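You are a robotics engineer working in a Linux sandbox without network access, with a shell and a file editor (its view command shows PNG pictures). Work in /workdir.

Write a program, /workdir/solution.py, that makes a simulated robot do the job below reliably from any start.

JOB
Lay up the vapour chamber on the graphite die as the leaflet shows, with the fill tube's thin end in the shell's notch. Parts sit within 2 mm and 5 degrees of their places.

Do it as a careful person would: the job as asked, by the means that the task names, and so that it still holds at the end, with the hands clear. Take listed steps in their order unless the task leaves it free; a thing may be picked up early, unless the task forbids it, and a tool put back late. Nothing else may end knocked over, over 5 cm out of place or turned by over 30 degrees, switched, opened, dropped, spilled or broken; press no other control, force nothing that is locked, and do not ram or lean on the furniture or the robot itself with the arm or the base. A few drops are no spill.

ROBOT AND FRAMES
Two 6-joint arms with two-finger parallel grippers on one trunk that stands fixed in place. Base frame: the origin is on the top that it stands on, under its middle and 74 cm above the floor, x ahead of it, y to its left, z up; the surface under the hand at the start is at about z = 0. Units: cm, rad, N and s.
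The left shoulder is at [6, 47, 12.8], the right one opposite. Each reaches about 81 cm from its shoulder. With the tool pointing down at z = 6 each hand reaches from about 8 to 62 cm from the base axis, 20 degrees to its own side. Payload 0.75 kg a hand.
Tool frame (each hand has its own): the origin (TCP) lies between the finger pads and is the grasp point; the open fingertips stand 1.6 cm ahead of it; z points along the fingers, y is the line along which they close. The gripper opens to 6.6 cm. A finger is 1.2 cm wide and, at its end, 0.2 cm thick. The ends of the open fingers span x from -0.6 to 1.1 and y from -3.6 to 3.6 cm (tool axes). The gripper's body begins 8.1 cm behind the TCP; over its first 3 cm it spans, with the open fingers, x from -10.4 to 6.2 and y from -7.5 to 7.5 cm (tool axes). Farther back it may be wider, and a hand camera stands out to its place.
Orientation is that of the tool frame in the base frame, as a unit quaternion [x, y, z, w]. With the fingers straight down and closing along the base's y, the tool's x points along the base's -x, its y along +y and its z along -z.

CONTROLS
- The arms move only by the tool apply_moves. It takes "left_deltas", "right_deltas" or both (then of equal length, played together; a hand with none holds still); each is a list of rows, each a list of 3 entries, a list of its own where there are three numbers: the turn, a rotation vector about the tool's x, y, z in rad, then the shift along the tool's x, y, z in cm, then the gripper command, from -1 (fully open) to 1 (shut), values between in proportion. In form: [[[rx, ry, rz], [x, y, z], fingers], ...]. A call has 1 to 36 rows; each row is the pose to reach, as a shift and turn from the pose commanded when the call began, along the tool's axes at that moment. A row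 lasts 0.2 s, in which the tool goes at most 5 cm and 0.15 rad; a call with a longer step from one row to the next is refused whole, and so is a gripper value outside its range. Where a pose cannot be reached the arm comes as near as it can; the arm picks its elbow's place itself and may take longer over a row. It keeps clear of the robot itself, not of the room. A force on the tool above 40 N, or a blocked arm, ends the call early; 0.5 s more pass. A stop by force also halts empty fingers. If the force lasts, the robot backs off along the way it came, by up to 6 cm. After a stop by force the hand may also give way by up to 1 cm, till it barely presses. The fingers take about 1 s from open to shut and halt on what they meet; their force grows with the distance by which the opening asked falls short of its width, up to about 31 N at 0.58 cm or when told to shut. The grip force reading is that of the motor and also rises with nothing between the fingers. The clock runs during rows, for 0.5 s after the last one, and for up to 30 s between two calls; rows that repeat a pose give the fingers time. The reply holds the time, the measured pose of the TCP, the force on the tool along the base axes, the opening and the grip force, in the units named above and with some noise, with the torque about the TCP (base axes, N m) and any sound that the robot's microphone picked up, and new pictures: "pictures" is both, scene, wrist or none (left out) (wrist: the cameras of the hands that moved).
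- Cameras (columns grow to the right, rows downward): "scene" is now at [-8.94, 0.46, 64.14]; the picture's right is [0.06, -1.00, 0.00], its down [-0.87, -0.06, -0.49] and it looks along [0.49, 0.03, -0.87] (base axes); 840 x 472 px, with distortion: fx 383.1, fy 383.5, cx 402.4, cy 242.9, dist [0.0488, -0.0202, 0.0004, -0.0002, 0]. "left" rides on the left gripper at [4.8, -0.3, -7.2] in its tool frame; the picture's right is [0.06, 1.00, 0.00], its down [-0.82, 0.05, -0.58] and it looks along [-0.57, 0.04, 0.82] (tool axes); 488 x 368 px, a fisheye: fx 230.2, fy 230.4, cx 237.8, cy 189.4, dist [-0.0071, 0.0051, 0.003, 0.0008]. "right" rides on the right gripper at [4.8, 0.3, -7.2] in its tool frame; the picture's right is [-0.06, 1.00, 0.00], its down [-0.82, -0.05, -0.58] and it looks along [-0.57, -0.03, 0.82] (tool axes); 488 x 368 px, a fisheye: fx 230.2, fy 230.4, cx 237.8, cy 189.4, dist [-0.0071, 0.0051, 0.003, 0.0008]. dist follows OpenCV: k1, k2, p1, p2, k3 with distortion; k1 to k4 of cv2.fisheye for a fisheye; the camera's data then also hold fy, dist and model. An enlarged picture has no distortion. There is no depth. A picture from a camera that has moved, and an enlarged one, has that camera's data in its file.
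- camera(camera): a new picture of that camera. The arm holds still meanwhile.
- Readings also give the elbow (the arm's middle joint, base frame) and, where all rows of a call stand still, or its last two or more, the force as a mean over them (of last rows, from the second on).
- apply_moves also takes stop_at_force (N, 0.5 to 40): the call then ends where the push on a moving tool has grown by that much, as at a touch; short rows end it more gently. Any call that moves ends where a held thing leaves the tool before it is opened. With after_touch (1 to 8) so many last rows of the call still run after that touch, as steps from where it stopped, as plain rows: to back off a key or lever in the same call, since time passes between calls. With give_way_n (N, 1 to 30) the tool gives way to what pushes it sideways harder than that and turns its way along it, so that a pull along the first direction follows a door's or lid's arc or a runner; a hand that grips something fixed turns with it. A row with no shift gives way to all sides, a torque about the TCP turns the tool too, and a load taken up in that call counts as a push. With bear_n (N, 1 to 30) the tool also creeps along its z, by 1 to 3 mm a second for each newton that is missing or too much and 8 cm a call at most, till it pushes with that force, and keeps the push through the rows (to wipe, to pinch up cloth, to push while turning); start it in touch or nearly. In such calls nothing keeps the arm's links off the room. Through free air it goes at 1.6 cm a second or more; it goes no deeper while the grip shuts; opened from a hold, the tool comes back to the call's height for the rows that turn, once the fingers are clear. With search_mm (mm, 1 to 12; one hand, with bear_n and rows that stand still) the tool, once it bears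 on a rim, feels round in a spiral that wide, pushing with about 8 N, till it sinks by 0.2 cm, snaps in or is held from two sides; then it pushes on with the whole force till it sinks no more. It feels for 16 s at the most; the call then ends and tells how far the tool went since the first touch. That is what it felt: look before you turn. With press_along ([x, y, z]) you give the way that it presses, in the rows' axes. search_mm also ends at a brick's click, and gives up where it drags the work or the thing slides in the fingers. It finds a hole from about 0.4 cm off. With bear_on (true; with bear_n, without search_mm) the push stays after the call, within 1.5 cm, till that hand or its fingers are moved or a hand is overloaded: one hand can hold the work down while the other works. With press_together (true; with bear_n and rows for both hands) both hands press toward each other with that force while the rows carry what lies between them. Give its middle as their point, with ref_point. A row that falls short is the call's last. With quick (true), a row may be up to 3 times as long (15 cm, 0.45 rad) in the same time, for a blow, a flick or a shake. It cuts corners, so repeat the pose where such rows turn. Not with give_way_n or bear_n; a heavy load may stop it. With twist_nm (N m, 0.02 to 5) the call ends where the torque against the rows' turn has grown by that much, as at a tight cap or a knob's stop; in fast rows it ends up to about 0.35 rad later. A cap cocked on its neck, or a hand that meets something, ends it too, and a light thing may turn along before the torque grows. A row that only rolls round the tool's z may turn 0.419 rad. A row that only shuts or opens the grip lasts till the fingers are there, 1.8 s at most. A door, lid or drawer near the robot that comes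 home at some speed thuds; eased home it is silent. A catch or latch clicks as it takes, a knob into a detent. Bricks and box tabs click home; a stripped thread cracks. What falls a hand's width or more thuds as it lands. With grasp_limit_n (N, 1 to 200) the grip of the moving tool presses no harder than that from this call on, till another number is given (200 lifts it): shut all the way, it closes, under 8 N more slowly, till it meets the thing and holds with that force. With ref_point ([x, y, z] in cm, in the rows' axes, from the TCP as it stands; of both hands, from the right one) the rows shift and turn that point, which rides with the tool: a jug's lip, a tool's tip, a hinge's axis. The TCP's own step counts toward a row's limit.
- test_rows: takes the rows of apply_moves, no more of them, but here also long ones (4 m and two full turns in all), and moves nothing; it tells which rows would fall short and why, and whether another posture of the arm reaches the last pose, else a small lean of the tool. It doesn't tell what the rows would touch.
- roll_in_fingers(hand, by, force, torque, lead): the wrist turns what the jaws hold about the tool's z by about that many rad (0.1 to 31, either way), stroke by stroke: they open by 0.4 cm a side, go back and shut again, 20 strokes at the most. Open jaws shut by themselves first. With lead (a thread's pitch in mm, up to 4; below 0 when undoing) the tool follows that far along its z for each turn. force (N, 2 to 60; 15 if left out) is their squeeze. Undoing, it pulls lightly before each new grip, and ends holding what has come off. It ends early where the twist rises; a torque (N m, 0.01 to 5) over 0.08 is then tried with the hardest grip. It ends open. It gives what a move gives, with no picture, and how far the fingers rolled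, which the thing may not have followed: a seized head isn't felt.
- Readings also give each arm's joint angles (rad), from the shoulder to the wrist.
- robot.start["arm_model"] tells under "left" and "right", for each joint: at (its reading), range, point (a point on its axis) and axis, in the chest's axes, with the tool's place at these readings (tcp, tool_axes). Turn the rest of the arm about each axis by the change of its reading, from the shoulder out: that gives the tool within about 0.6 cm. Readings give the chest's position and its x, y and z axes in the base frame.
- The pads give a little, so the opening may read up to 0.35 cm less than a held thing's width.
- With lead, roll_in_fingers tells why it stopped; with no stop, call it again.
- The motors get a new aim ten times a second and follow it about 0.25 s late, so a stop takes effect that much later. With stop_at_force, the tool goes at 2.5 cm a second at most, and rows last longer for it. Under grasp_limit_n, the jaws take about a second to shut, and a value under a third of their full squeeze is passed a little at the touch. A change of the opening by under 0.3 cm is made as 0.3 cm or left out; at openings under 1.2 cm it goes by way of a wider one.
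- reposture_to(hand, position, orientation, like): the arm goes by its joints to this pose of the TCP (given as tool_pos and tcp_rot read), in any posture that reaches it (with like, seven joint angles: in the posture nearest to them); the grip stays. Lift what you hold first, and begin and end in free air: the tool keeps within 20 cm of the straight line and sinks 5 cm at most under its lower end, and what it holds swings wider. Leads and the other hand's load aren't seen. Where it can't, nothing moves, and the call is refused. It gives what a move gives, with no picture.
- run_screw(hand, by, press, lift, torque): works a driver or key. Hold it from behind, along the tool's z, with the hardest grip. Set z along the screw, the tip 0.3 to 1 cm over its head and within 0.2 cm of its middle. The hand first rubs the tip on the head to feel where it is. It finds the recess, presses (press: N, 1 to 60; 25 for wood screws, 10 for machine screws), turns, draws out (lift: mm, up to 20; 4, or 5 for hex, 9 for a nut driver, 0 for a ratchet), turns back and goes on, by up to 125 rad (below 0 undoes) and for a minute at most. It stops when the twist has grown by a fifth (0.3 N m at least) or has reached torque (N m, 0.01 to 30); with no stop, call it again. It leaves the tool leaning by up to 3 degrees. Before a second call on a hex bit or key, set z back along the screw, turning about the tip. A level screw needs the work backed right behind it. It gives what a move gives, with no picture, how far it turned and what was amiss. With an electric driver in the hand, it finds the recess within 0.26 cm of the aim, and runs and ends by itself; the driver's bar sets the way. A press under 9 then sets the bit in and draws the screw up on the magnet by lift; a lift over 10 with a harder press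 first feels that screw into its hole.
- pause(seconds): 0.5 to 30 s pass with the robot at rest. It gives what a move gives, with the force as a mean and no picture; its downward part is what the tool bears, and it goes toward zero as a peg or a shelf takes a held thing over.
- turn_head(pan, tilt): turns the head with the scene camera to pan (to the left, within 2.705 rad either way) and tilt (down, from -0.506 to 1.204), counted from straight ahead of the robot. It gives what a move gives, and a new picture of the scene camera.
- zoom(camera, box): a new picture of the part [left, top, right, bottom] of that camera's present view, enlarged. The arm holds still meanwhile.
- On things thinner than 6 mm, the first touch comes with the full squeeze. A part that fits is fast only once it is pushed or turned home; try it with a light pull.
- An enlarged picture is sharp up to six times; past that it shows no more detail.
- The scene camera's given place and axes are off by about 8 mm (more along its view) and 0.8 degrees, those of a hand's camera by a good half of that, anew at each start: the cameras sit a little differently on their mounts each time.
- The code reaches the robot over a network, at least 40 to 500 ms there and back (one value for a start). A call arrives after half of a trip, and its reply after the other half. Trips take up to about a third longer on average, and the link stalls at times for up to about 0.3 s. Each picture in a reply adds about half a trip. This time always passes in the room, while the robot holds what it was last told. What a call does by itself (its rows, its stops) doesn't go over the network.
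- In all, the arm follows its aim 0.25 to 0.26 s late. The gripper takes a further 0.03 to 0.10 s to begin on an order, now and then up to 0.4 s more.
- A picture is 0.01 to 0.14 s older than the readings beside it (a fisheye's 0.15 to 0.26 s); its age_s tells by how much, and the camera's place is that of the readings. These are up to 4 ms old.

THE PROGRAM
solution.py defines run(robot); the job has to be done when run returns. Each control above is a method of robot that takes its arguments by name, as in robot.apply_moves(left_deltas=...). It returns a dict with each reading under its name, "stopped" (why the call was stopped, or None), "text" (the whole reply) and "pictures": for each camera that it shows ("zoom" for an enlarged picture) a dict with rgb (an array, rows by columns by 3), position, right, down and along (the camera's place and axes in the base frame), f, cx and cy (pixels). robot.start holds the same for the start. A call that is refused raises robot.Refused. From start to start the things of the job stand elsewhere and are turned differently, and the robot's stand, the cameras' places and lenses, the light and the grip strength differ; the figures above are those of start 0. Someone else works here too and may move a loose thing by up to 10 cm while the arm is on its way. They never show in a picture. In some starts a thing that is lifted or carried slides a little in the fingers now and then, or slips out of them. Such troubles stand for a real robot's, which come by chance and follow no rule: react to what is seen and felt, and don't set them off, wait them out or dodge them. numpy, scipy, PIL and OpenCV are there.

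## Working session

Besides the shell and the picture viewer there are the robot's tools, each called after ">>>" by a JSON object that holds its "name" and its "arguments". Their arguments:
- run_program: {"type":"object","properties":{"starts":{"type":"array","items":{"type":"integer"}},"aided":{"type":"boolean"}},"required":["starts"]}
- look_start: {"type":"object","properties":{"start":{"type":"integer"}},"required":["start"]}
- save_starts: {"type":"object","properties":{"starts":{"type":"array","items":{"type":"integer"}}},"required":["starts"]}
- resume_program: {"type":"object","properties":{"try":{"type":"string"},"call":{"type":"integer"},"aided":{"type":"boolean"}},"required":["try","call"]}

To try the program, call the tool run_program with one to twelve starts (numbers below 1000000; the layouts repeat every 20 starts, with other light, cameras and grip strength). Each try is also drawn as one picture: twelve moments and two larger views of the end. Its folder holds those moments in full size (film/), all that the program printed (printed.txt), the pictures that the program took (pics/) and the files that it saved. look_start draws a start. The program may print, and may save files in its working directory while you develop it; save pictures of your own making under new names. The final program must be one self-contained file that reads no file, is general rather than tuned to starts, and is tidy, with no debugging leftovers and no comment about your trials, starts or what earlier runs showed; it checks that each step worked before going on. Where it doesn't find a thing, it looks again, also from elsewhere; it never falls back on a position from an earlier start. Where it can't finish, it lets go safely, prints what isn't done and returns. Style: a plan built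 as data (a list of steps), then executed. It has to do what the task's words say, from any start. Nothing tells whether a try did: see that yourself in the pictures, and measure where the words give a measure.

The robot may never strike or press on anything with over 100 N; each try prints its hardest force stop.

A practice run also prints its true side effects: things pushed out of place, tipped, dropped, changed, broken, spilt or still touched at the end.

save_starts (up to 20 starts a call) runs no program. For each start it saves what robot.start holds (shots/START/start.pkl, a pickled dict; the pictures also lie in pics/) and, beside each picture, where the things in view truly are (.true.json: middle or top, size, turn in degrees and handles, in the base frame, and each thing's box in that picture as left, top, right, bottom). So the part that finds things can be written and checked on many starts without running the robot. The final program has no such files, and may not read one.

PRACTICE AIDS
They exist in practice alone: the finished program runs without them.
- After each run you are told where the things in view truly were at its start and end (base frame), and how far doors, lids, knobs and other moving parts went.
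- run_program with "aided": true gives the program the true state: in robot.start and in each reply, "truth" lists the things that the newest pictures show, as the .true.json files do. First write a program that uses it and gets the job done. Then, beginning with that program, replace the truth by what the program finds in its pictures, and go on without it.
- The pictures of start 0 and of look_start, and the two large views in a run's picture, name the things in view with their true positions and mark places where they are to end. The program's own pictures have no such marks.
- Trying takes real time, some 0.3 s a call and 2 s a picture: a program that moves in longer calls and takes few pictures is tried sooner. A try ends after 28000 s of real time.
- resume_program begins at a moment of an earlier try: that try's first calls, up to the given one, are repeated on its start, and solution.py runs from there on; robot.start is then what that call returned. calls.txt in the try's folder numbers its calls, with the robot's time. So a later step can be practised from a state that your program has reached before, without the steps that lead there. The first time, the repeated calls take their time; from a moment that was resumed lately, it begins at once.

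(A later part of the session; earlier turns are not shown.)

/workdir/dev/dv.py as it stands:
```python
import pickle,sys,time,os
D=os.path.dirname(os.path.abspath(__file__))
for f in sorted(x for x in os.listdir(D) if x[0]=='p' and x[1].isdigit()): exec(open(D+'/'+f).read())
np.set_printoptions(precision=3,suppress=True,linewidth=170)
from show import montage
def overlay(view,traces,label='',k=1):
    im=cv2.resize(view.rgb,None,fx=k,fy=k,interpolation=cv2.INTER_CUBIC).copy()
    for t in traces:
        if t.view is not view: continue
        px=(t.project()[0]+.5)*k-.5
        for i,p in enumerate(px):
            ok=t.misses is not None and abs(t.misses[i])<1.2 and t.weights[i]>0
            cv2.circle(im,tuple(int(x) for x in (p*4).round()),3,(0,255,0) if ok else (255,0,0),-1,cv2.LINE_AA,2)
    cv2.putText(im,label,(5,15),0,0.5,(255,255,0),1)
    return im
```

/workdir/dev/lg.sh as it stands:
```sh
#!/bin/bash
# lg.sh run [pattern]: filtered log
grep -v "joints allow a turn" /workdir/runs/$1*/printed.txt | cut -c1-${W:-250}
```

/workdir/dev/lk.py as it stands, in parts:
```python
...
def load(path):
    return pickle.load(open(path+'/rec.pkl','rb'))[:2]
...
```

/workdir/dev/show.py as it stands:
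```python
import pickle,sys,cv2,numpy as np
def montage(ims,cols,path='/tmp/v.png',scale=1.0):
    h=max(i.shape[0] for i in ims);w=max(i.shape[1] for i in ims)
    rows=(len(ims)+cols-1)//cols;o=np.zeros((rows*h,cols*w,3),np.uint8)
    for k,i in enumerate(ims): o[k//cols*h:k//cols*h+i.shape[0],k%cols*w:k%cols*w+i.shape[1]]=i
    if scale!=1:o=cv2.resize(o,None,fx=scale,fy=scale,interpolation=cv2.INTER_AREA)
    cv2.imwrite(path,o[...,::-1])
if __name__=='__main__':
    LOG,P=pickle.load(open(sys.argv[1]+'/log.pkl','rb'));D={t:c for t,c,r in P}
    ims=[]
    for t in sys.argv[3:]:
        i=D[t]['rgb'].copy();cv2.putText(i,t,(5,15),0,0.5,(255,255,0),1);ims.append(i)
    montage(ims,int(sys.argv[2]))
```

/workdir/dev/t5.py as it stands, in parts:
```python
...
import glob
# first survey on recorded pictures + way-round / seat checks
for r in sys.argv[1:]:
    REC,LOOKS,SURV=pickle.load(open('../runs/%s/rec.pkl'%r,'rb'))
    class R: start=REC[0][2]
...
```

View /tmp/v.png

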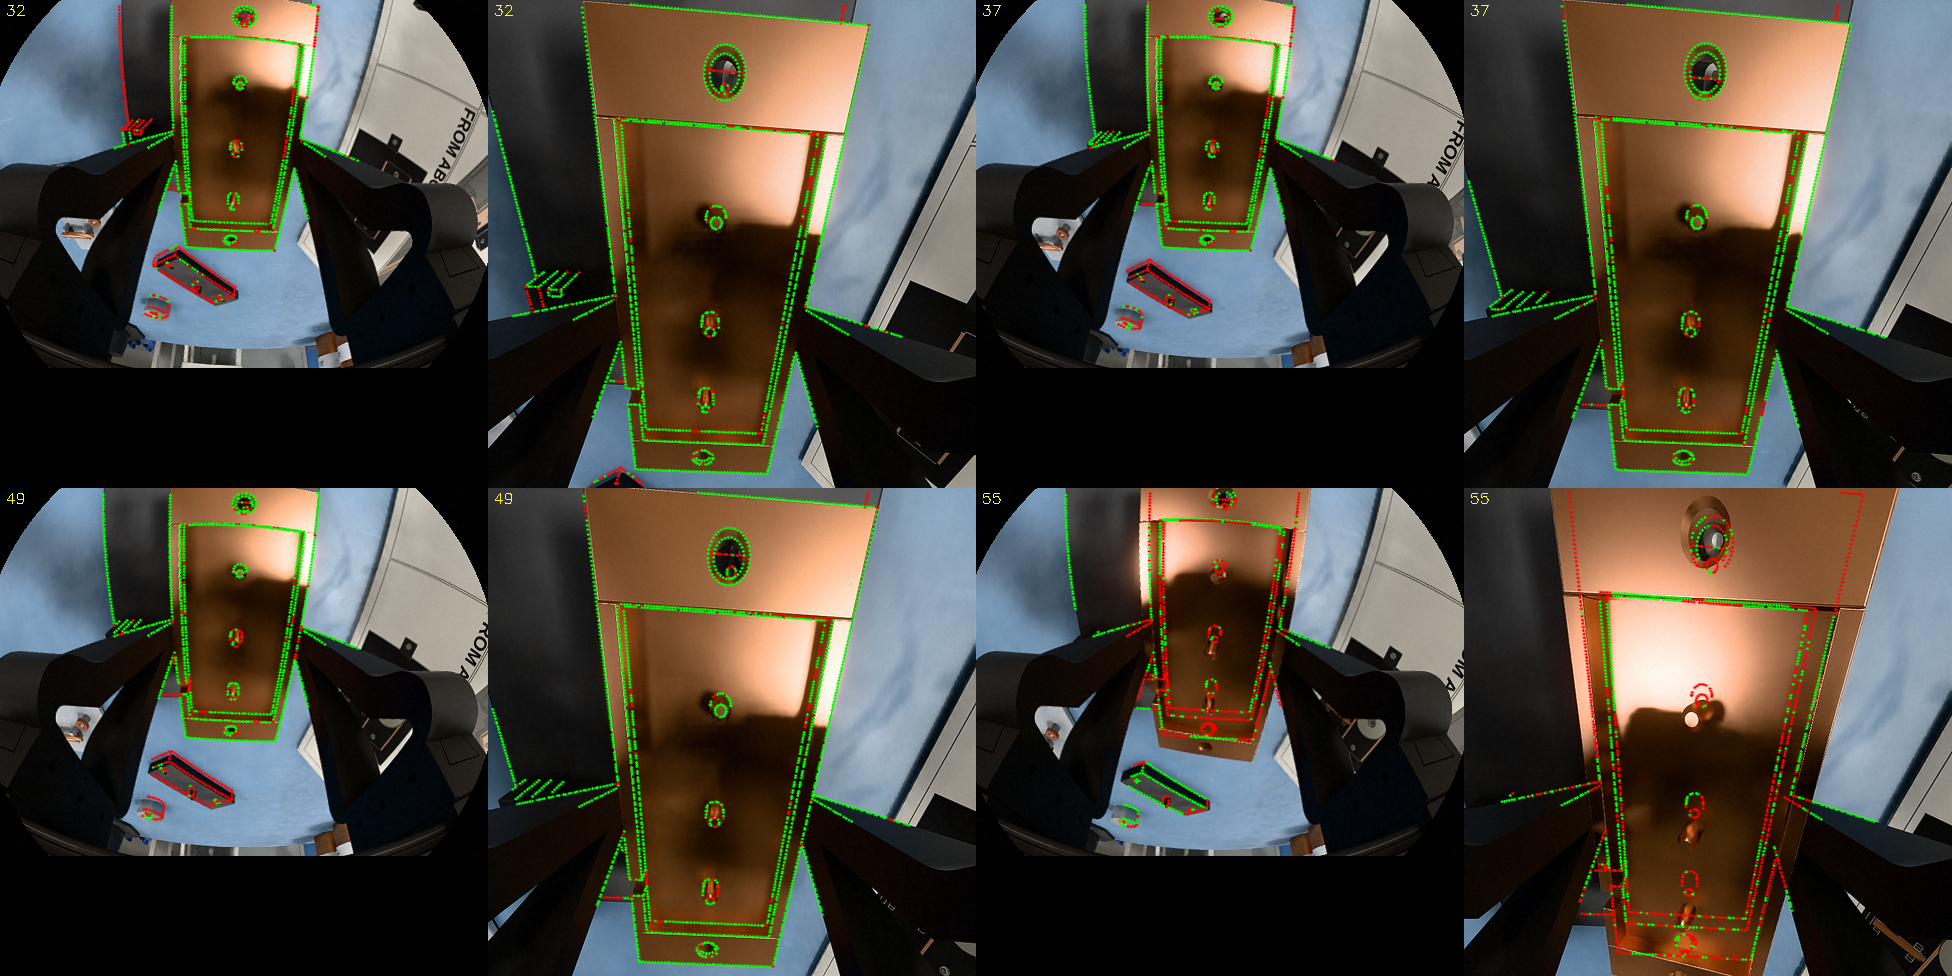

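```bash
cd /workdir/dev; cat > pic.py <<'E'
from dv import *
import glob
REC=pickle.load(open(glob.glob('../runs/'+sys.argv[1]+'*')[0]+'/rec.pkl','rb'))[0];ims=[]
for a in sys.argv[2:]:
    i=int(a)
    while not REC[i][2].get('pictures'): i+=1
    im=list(REC[i][2]['pictures'].values())[0]['rgb'].copy();cv2.putText(im,str(i),(5,15),0,0.5,(255,255,0),1);ims.append(im)
montage(ims,min(3,len(ims)))
E
python pic.py 014_start9 73 81 105 412 441 555; W=200 ./lg.sh 014_start9 | grep "SCAN\|^shell\|thud" | head -40 | cut -c1-100
```

```text
shell on the die's pins: stopped in row 3 (left hand): the held thing left the tool; the commanded p
[103 111] SCAN shell 39.39133386016952 9.088687043505262
[104 167] TEXT apply_moves ['heard: thud']
[121 167] SCAN shell 12 -33
[142 236] SCAN shell 12 -11
[160 307] SCAN shell 12 11
[180 389] SCAN shell 12 33
[199 464] SCAN shell 32 -33
[222 542] SCAN shell 32 -11
[244 611] SCAN shell 32 11
shell on the die's pins: the shell is not where it was
shell on the die's pins: the shell lies the other way round
shell on the die's pins: the shell is not where it was
shell on the die's pins: stopped in row 1 (left hand): the held thing left the tool; the commanded p
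[395 930] SCAN shell 39.87012780821006 9.544274590842479
shell on the die's pins: stopped in row 4 (left hand): the held thing left the tool; the commanded p
[451 1059] SCAN shell 39.82181389613469 9.116153531399936
shell on the die's pins: stopped in row 4 (left hand): the held thing left the tool; the commanded p
[507 1191] SCAN shell 39.88990823419683 8.958197237958009
shell on the die's pins: the shell lies the other way round
shell on the die's pins: the shell lies the other way round
```

View /tmp/v.png

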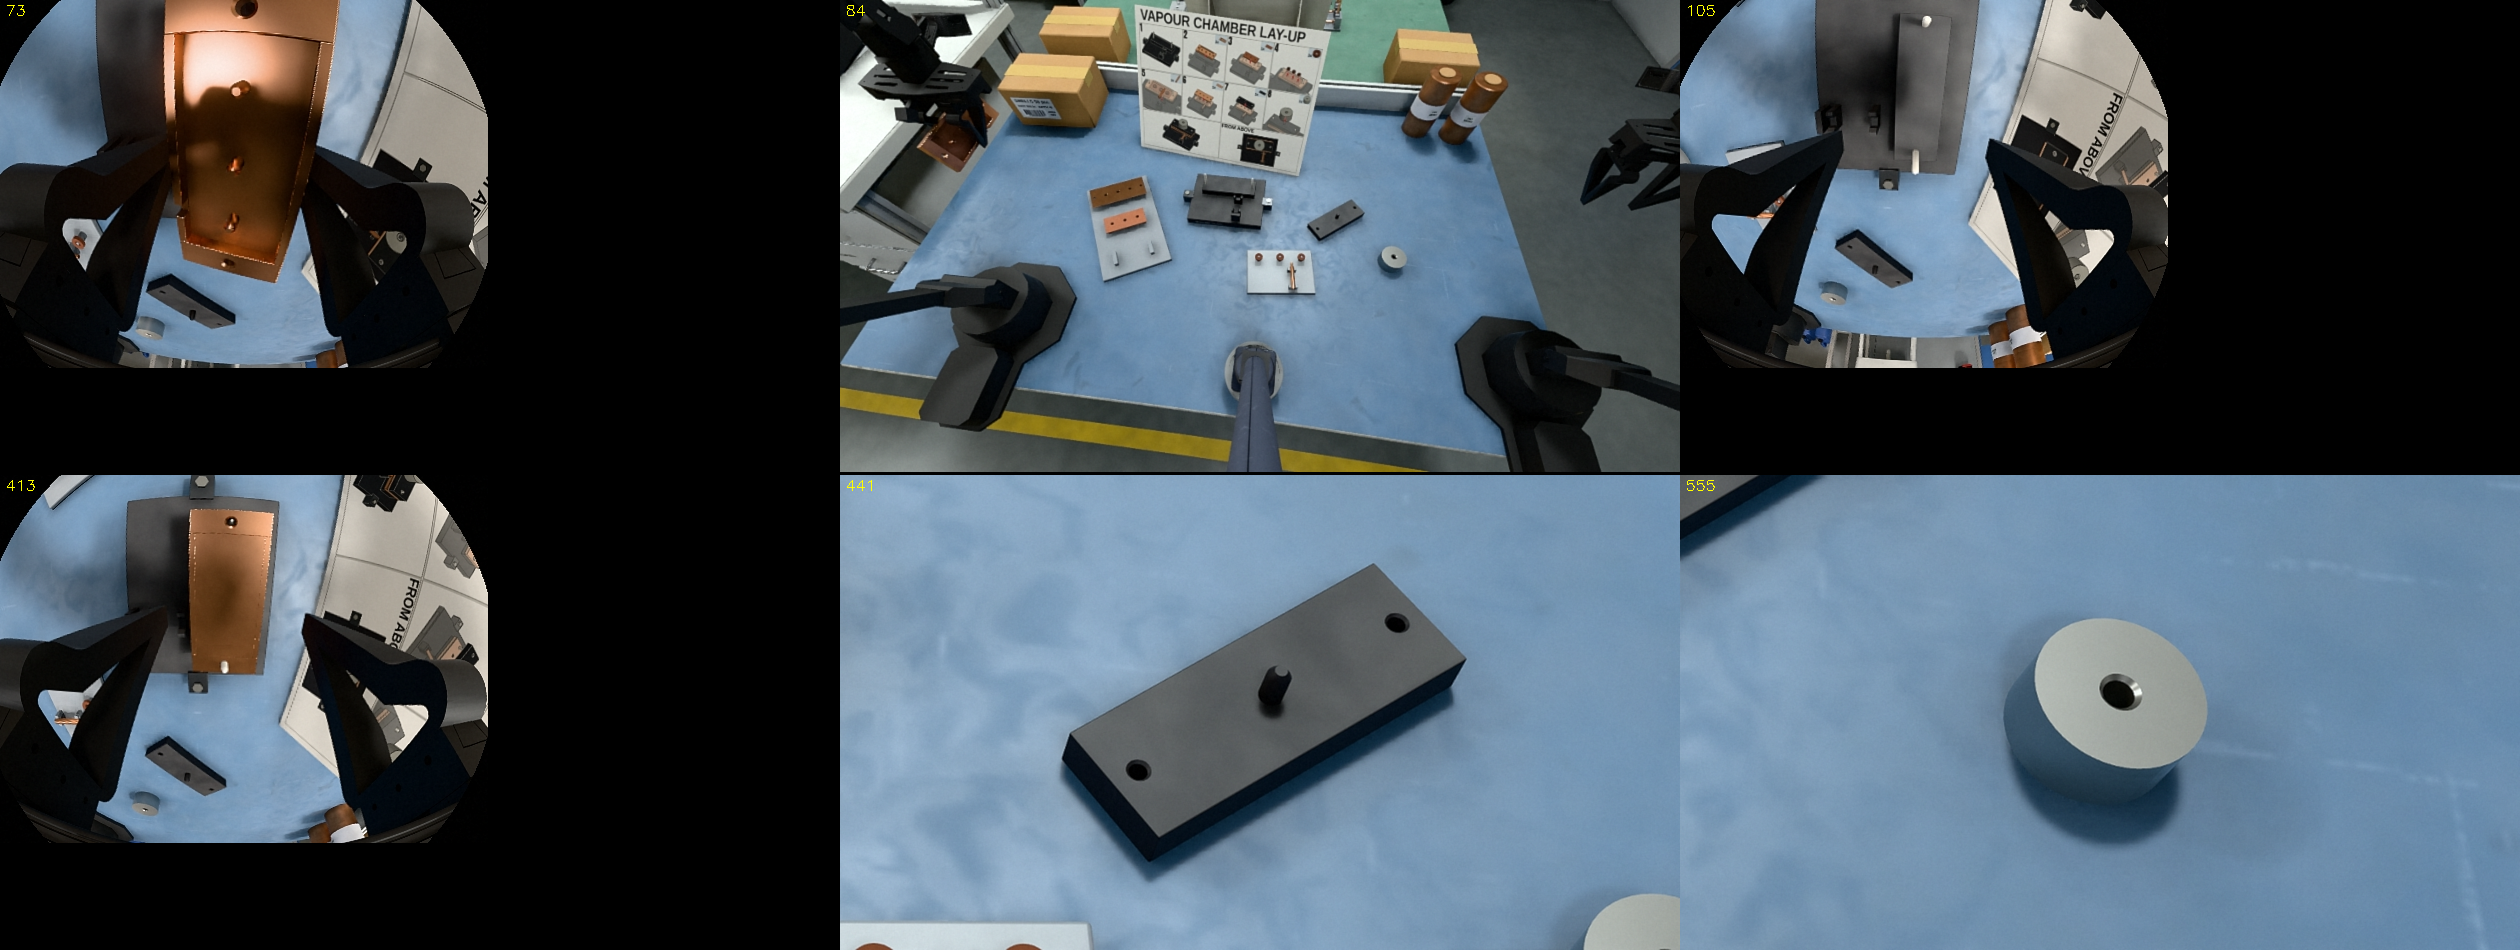

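```bash
cd /workdir/dev; ls; wc -l p*.py; cat build.sh; cat p0_head.py p1_shape.py p2_parts.py
```

```text
a1.py
a2.py
a3.py
bd.py
build.sh
cal.py
cal0.pkl
cal1.pkl
cal2.py
cal3.pkl
cal3.py
cal4.pkl
cal4.py
dbg.py
drop.py
dv.py
e1.py
e2.py
e3.py
e4.py
e5.py
e6.py
explib.py
fr.py
lay.pkl
lay.py
lg.sh
lk.py
old
p0_head.py
p1_shape.py
p2_parts.py
p3_vision.py
p4_detect.py
p5_arm.py
p6_hand.py
p7_bench.py
p8_grasp.py
p9_job.py
pic.py
pshapes.py
q1.py
q2.py
q3.py
rp.py
show.py
st1.py
sv.py
t1.py
t2.py
t5.py
ts.py
   90 p0_head.py
  105 p1_shape.py
  178 p2_parts.py
  274 p3_vision.py
   77 p4_detect.py
  107 p5_arm.py
  156 p6_hand.py
  236 p7_bench.py
   90 p8_grasp.py
  281 p9_job.py
    8 pic.py
   54 pshapes.py
 1656 total
#!/bin/bash
cd /workdir/dev; cat p[0-9]_*.py "$@" > ../solution.py
"""Lays up the vapour chamber on the graphite die, in the order of the leaflet.

Every part is located by fitting its edges in the camera pictures. The hand camera measures
where the hand truly is and how the part lies in the fingers; the arm is corrected until the
part stands over its place, and the result is checked before the next step. Units: cm, rad, N.
"""
from contextlib import suppress
from dataclasses import dataclass
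from functools import partial
from itertools import product
from operator import itemgetter

import cv2
import numpy as np
from scipy.linalg import block_diag
from scipy.spatial import ConvexHull, KDTree
from scipy.spatial.transform import Rotation

UP = np.array([0.0, 0.0, 1.0])
BY_SCORE = itemgetter(0)


# ---------------------------------------------------------------- geometry

def turn(vector):
    return Rotation.from_rotvec(vector).as_matrix()


def turn_of(matrix):
    return Rotation.from_matrix(matrix).as_rotvec()


def pose(position=(0, 0, 0), rotation=None):
    result = np.eye(4)
    result[:3, 3] = position
    if rotation is not None:
        result[:3, :3] = rotation
    return result


def flat(x, y, z, yaw):
    return pose((x, y, z), turn(UP * yaw))


def inverse(frame):
    return pose(-frame[:3, :3].T @ frame[:3, 3], frame[:3, :3].T)


def apply(frame, points):
    return np.asarray(points, float) @ frame[:3, :3].T + frame[:3, 3]


def nudge(frame, step):
    """The frame shifted by step[:3] and turned about its origin by step[3:], in outer axes."""
    return pose(frame[:3, 3] + step[:3], turn(step[3:]) @ frame[:3, :3])


def gap(frame, other):
    """The step that nudges other onto frame."""
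    return np.r_[frame[:3, 3] - other[:3, 3], turn_of(frame[:3, :3] @ other[:3, :3].T)]


def lifted(frame, height):
    return pose(frame[:3, 3] + UP * height, frame[:3, :3])


def yaw_of(frame):
    return np.arctan2(frame[1, 0], frame[0, 0])


def tilt_of(frame):
    return np.arccos(np.clip(frame[2, 2], -1, 1))


def wrap(angle, period=2 * np.pi):
    return (angle + period / 2) % period - period / 2


def norm(vector, axis=None):
    return np.linalg.norm(vector, axis=axis)


def unit(vectors):
    return vectors / (np.linalg.norm(vectors, axis=-1, keepdims=True) + 1e-12)


def spread(shift, rise, tilt, yaw):
    """The covariance of a pose's step, from standard deviations."""
    return np.diag(np.square([shift, shift, rise, tilt, tilt, yaw]))


# ---------------------------------------------------------------- shapes

class Shape:
    """A rigid thing: points on its edges, round flanks, and convex solids that hide edges."""

    PITCH = 0.06

    def __init__(self, halo=-0.012):
        self.points, self.tangents = np.zeros((0, 3)), np.zeros((0, 3))
        self.flanks, self.solids = [], []
        self.halo = halo

    def add(self, points, tangents):
        self.points = np.vstack([self.points, points])
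        self.tangents = np.vstack([self.tangents, np.broadcast_to(tangents, points.shape)])

    @classmethod
    def along(cls, start, end):
        count = max(2, int(norm(end - start) / cls.PITCH + 0.37))
        return start + np.outer((np.arange(count) + 0.5) / count, end - start)

    def path(self, *corners):
        corners = np.array(corners, float)
        for start, end in zip(corners, corners[1:]):
            self.add(self.along(start, end), unit(end - start))

    def rectangle(self, xs, ys, z):
        self.path(*[(xs[i], ys[j], z) for i, j in ((0, 0), (1, 0), (1, 1), (0, 1), (0, 0))])

    @staticmethod
    def spokes(axis, count):
        first = unit(np.cross(axis, [1.0, 0.0, 0.0]))
        angles = np.arange(count) * 2 * np.pi / count
        return np.outer(np.cos(angles), first) + np.outer(np.sin(angles), np.cross(axis, first))

    def circle(self, centre, radius, axis=UP):
        spokes = self.spokes(axis, max(16, int(2 * np.pi * radius / self.PITCH)))
        self.add(np.asarray(centre) + radius * spokes, np.cross(axis, spokes))

    def solid(self, corners, bores=()):
        """A convex solid; bores are upright holes (x, y, radius) through it."""
        corners = np.array(corners, float)
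        planes = np.unique(ConvexHull(corners).equations.round(6), axis=0)
        self.solids.append((planes, bores, corners))

    def box(self, xs, ys, zs, bores=(), foot=True, edges=True):
        self.solid([(x, y, z) for x in xs for y in ys for z in zs], bores)
        if edges:
            for z in zs[0 if foot else 1:]:
                self.rectangle(xs, ys, z)
            for x in xs:
                for y in ys:
                    self.path((x, y, zs[0]), (x, y, zs[1]))

    def lathe(self, origin, profile, rims, axis=UP, bores=()):
        """A convex turned solid from (height, radius) pairs; rims tells which show an edge."""
        axis = np.asarray(axis, float)
        rings = [(np.asarray(origin) + axis * height, radius) for height, radius in profile]
        self.solid(np.vstack([c + r * self.spokes(axis, 12) for c, r in rings]), bores)
        self.flanks += list(zip(rings, rings[1:]))
        for index in rims:
            self.circle(*rings[index], axis)

    def edges(self, eye):
        """Edge points and tangents, with the outlines of the round flanks as seen from eye."""
        points, tangents = [self.points], [self.tangents]
        for (start, r0), (end, r1) in self.flanks:
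            axis, length = unit(end - start), norm(end - start)
            height = (eye - start) @ axis
            toward = eye - start - axis * height
            cosine = (r0 + (r1 - r0) * height / length) / (norm(toward) + 1e-9)
            if abs(cosine) < 0.9:
                for sine in np.array([-1, 1]) * np.sqrt(1 - cosine ** 2):
                    spoke = cosine * unit(toward) + sine * np.cross(axis, unit(toward))
                    a, b = start + r0 * spoke, end + r1 * spoke
                    points.append(self.along(a, b))
                    tangents.append(np.broadcast_to(unit(b - a), points[-1].shape))
        return np.vstack(points), np.vstack(tangents)

    def hides(self, points, eye, margin):
        """Which points are hidden from eye by the solids, grown by margin."""
        hidden = np.zeros(len(points), bool)
        rays = eye - points
        for planes, bores, _ in self.solids:
            slope = rays @ planes[:, :3].T
            slope[np.abs(slope) < 1e-9] = 1e-9
            cut = (margin - planes[:, 3] - points @ planes[:, :3].T) / slope
            enter = np.where(slope < 0, cut, 0).max(axis=1).clip(0)
            leave = np.where(slope > 0, cut, 1).min(axis=1).clip(None, 1)
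            hit = enter < leave
            for x, y, radius in bores:
                ends = [points[:, :2] + rays[:, :2] * t[:, None] - (x, y) for t in (enter, leave)]
                hit &= np.maximum(norm(ends[0], 1), norm(ends[1], 1)) > radius - margin
            hidden |= hit
        return hidden

    def distance(self, points):
        """How near the points come to the solids; below zero if one lies inside."""
        return min((points @ planes[:, :3].T + planes[:, 3]).max(axis=1).min()
                   for planes, _, _ in self.solids)

    def corners(self):
        return np.vstack([corners for _, _, corners in self.solids])


# ---------------------------------------------------------------- the things of the job
# Frames: x along the length, z up from the underside. The die's origin lies on the bench between
# its pins, with the forks toward -y; the tube lies along y, about its axis, thin end toward +y.

PIN_X, POST_X, NOTCH_X = 5.4, 2.8, 2.6
DIE_TOP, BED_TOP, PIN_TOP, FORK_TOP = 1.75, 3.4, 6.84, 4.32
FLOOR, RIM, POST_TOP = 0.2, 0.8, 1.05
WICK_H, RING_H, SHEET_H, BLOCK_H, PEG_TOP, WEIGHT_H = 0.2, 0.4, 0.25, 1.6, 3.0, 2.6
TUBE_R, TUBE_Y, TUBE_Z = 0.4, -5.01, 3.92
RACK_TOP = 1.8
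SIDES = (-1, 1)
POSTS = [k * POST_X for k in (-1, 0, 1)]
PIN_HOLES = [(k * PIN_X, 0.3) for k in SIDES]


def die_shape():
    shape = Shape()
    shape.box((-8.48, 8.48), (-9.18, 4.18), (0, DIE_TOP))
    shape.box((-6.2, 6.2), (-1.88, 1.88), (DIE_TOP, BED_TOP))
    for k in SIDES:
        shape.lathe((k * PIN_X, 0, 0), [(BED_TOP, 0.255), (PIN_TOP - 0.25, 0.255), (PIN_TOP, 0.1)],
                    rims=[0, 2])
        shape.box((k * 8.13, k * 10.5), (-3.48, -1.52), (DIE_TOP, 2.17), foot=False)
        shape.box((k * 8.5, k * 10.5), (-3.48, -1.52), (0, DIE_TOP), edges=False)
        shape.path(*[(k * 9.6 + 0.565 * np.sin(a), -2.5 + 0.565 * np.cos(a), 2.61)
                     for a in np.arange(7) * np.pi / 3])
    saddle = TUBE_Z - TUBE_R
    prong = [(0.44, saddle), (0.44, 4.03), (0.69, FORK_TOP), (1.0, FORK_TOP), (1.0, saddle)]
    for ys in ((-3.9, -3.3), (-7.5, -6.9)):
        shape.box((NOTCH_X - 1, NOTCH_X + 1), ys, (DIE_TOP, saddle), edges=False)
        for k in SIDES:
            shape.solid([(NOTCH_X + k * x, y, z) for y in ys for x, z in prong])
            shape.rectangle((NOTCH_X + k * 0.69, NOTCH_X + k), ys, FORK_TOP)
            for y in ys:
                shape.path((NOTCH_X + k, y, DIE_TOP), (NOTCH_X + k, y, FORK_TOP))
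    shape.box((NOTCH_X - 1, NOTCH_X + 1), (-8.59, -8.0), (DIE_TOP, 4.08), foot=False)
    return shape


def shell_shape():
    shape = Shape()
    length, width, cavity = (-6.2, 6.2), (-2.6, 2.6), ((-4.6, 4.6), (-2.2, 2.2))
    shape.box(cavity[0], width, (0, FLOOR), edges=False)
    for k in SIDES:
        shape.box((k * 4.6, k * 6.2), width, (0, RIM), [(k * PIN_X, 0, 0.4)], edges=False)
        shape.box(cavity[0], (k * 2.2, k * 2.6), (0, RIM), edges=False)
        shape.circle((k * PIN_X, 0, RIM), 0.395)
        shape.circle((k * PIN_X, 0, RIM - 0.1), 0.29)
        x = NOTCH_X + k * 0.325
        for end, y in ((6.2, 2.6), (4.6, 2.2)):
            shape.path((NOTCH_X, -y, FLOOR), (x, -y, FLOOR), (x, -y, RIM), (k * end, -y, RIM),
                       (k * end, y, RIM), (0, y, RIM))
        shape.path((x, -2.2, RIM), (x, -2.6, RIM))
        for y in width:
            shape.path((k * 6.2, y, 0), (k * 6.2, y, RIM))
    shape.rectangle(length, width, 0)
    shape.rectangle(*cavity, FLOOR)
    for x in POSTS:
        shape.lathe((x, 0, 0), [(FLOOR, 0.25), (POST_TOP - 0.18, 0.25), (POST_TOP, 0.13)],
                    rims=[0, 2])
    return shape


def plate_shape(length, width, height, holes, chamfer=0.0):
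    shape = Shape()
    shape.box((-length / 2, length / 2), (-width / 2, width / 2), (0, height),
              [(x, 0, radius + chamfer) for x, radius in holes])
    for x, radius in holes:
        shape.circle((x, 0, height), radius + chamfer)
        shape.circle((x, 0, height - chamfer if chamfer else 0), radius)
    return shape


def ribbed_board_shape():
    shape = plate_shape(14.38, 24.96, 0.72, [])
    for x, y in product((-3.82, 3.82), (-8.52, 0, 8.52)):
        shape.box((x - 0.4, x + 0.4), (y - 1.55, y + 1.55), (0, RACK_TOP), edges=False)
    return shape


def pegged_board_shape():
    shape = plate_shape(14, 9.96, 0.68, [])
    for x in (-4.53, 0, 4.53):
        shape.solid(0.5 * np.vstack([Shape.spokes(UP, 8)] * 2) + (x, -2.62, 0)
                    + np.repeat([0, RACK_TOP], 8)[:, None] * UP)
    for y in (0.15, 4.0):
        shape.box((-3.2, -1.4), (y - 0.28, y + 0.28), (0.68, RACK_TOP), foot=False)
    return shape


def block_shape():
    shape = plate_shape(12.8, 4.6, BLOCK_H, PIN_HOLES, 0.1)
    shape.lathe((0, 0, 0), [(BLOCK_H, 0.4), (PEG_TOP - 0.3, 0.4), (PEG_TOP, 0.2)], rims=[0, 2])
    return shape


def ring_shape(radius, height, bore, chamfer):
    shape = Shape()
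    shape.lathe((0, 0, 0), [(0, radius), (height, radius)], [0, 1], bores=[(0, 0, bore + chamfer)])
    shape.circle((0, 0, height), bore + chamfer)
    shape.circle((0, 0, height - chamfer), bore)
    return shape


def tube_shape():
    shape = Shape()
    shape.lathe((0, 0, 0), [(-2.85, TUBE_R), (1.85, TUBE_R), (2.15, 0.243)], [0], axis=(0, 1, 0))
    shape.lathe((0, 0, 0), [(2.15, 0.243), (2.85, 0.243)], [1], axis=(0, 1, 0))
    return shape


def finger_corner(opening, side, front, outer, up):
    """A point on a finger's edge, in the tool's axes about the middle between the fingertips."""
    x = 0.5 + 0.193 * up if front else -0.5 - 0.368 * up
    y = opening / 2 - 0.008 + (0.167 + 0.463 * up if outer else 0.107 * up)
    return x, side * y, -up


def finger_points(opening, heights):
    return np.array([finger_corner(opening, side, front, outer, up)
                     for side in SIDES for front in (0, 1) for outer in (0, 1) for up in heights])


def jaws_shape(opening):
    shape = Shape(halo=0.06)
    for side in SIDES:
        corner = partial(finger_corner, opening, side)
        shape.solid([corner(f, o, up) for f in (0, 1) for o in (0, 1) for up in (0, 5)])
        shape.path(corner(1, 1, 3), corner(1, 1, 0), corner(1, 0, 0), corner(0, 0, 0),
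                   corner(0, 0, 3))
        shape.path(corner(1, 0, 0), corner(1, 0, 3))
        shape.solid([(x, side * (opening / 2 + y), z) for x in (-3.2, 2.6) for y in (0.4, 2.7)
                     for z in (-5, -9.7)])
    return shape


@dataclass
class Kind:
    """How a sort of thing looks, and how it is held."""
    shape: Shape
    colour: str
    size: tuple                 # its footprint
    top: float                  # the height of its upper face
    period: float = np.pi       # its symmetry about z; 0 if it is round
    rest: float = 0.0           # the height at which it lies ready
    grip: tuple = (0, 0, 0)     # where the fingertips take it
    squeeze: float = 0.0
    mass: float = 0.0
    middle: tuple = (0, 0, 0)   # the middle of its footprint
    mark_x: float = 0.0         # where along its length it shows which way round it lies

    @property
    def width(self):
        return min(self.size)


KINDS = {
    "die": Kind(die_shape(), "dark", (17, 13.4), DIE_TOP, 2 * np.pi, middle=(0, -2.5, 0)),
    "ribbed board": Kind(ribbed_board_shape(), "plain", (14.4, 25), 0.72),
    "pegged board": Kind(pegged_board_shape(), "plain", (14, 10), 0.68, 2 * np.pi),
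    "shell": Kind(shell_shape(), "copper", (12.4, 5.2), RIM, 2 * np.pi, RACK_TOP,
                  grip=(0, 0, 0.05), squeeze=25, mass=0.3, mark_x=NOTCH_X),
    "sheet": Kind(plate_shape(12.4, 5.2, SHEET_H, [(x, 0.345) for x in POSTS] + PIN_HOLES),
                  "copper", (12.4, 5.2), SHEET_H, np.pi, RACK_TOP,
                  grip=(0, 0, -0.14), squeeze=15, mass=0.14),
    "wick": Kind(plate_shape(8.9, 4.0, WICK_H, [(x, 0.335) for x in POSTS]),
                 "copper", (8.9, 4.0), WICK_H, np.pi, RACK_TOP,
                 grip=(0, 0, -0.12), squeeze=10, mass=0.03),
    "block": Kind(block_shape(), "dark", (12.8, 4.6), BLOCK_H,
                  grip=(0, 0, 0.6), squeeze=25, mass=0.17),
    "weight": Kind(ring_shape(2.5, WEIGHT_H, 0.455, 0.15), "metal", (5, 5), WEIGHT_H, 0,
                   grip=(0, 0, 1.2), squeeze=30, mass=0.39),
    "ring": Kind(ring_shape(0.798, RING_H, 0.3, 0.08), "copper", (1.6, 1.6), RING_H, 0, RACK_TOP,
                 grip=(0, 0, -0.12), squeeze=10),
    "tube": Kind(tube_shape(), "copper", (0.8, 5.7), 0, 2 * np.pi, RACK_TOP + TUBE_R,
                 grip=(0, -0.35, -0.45), squeeze=12),
}
```

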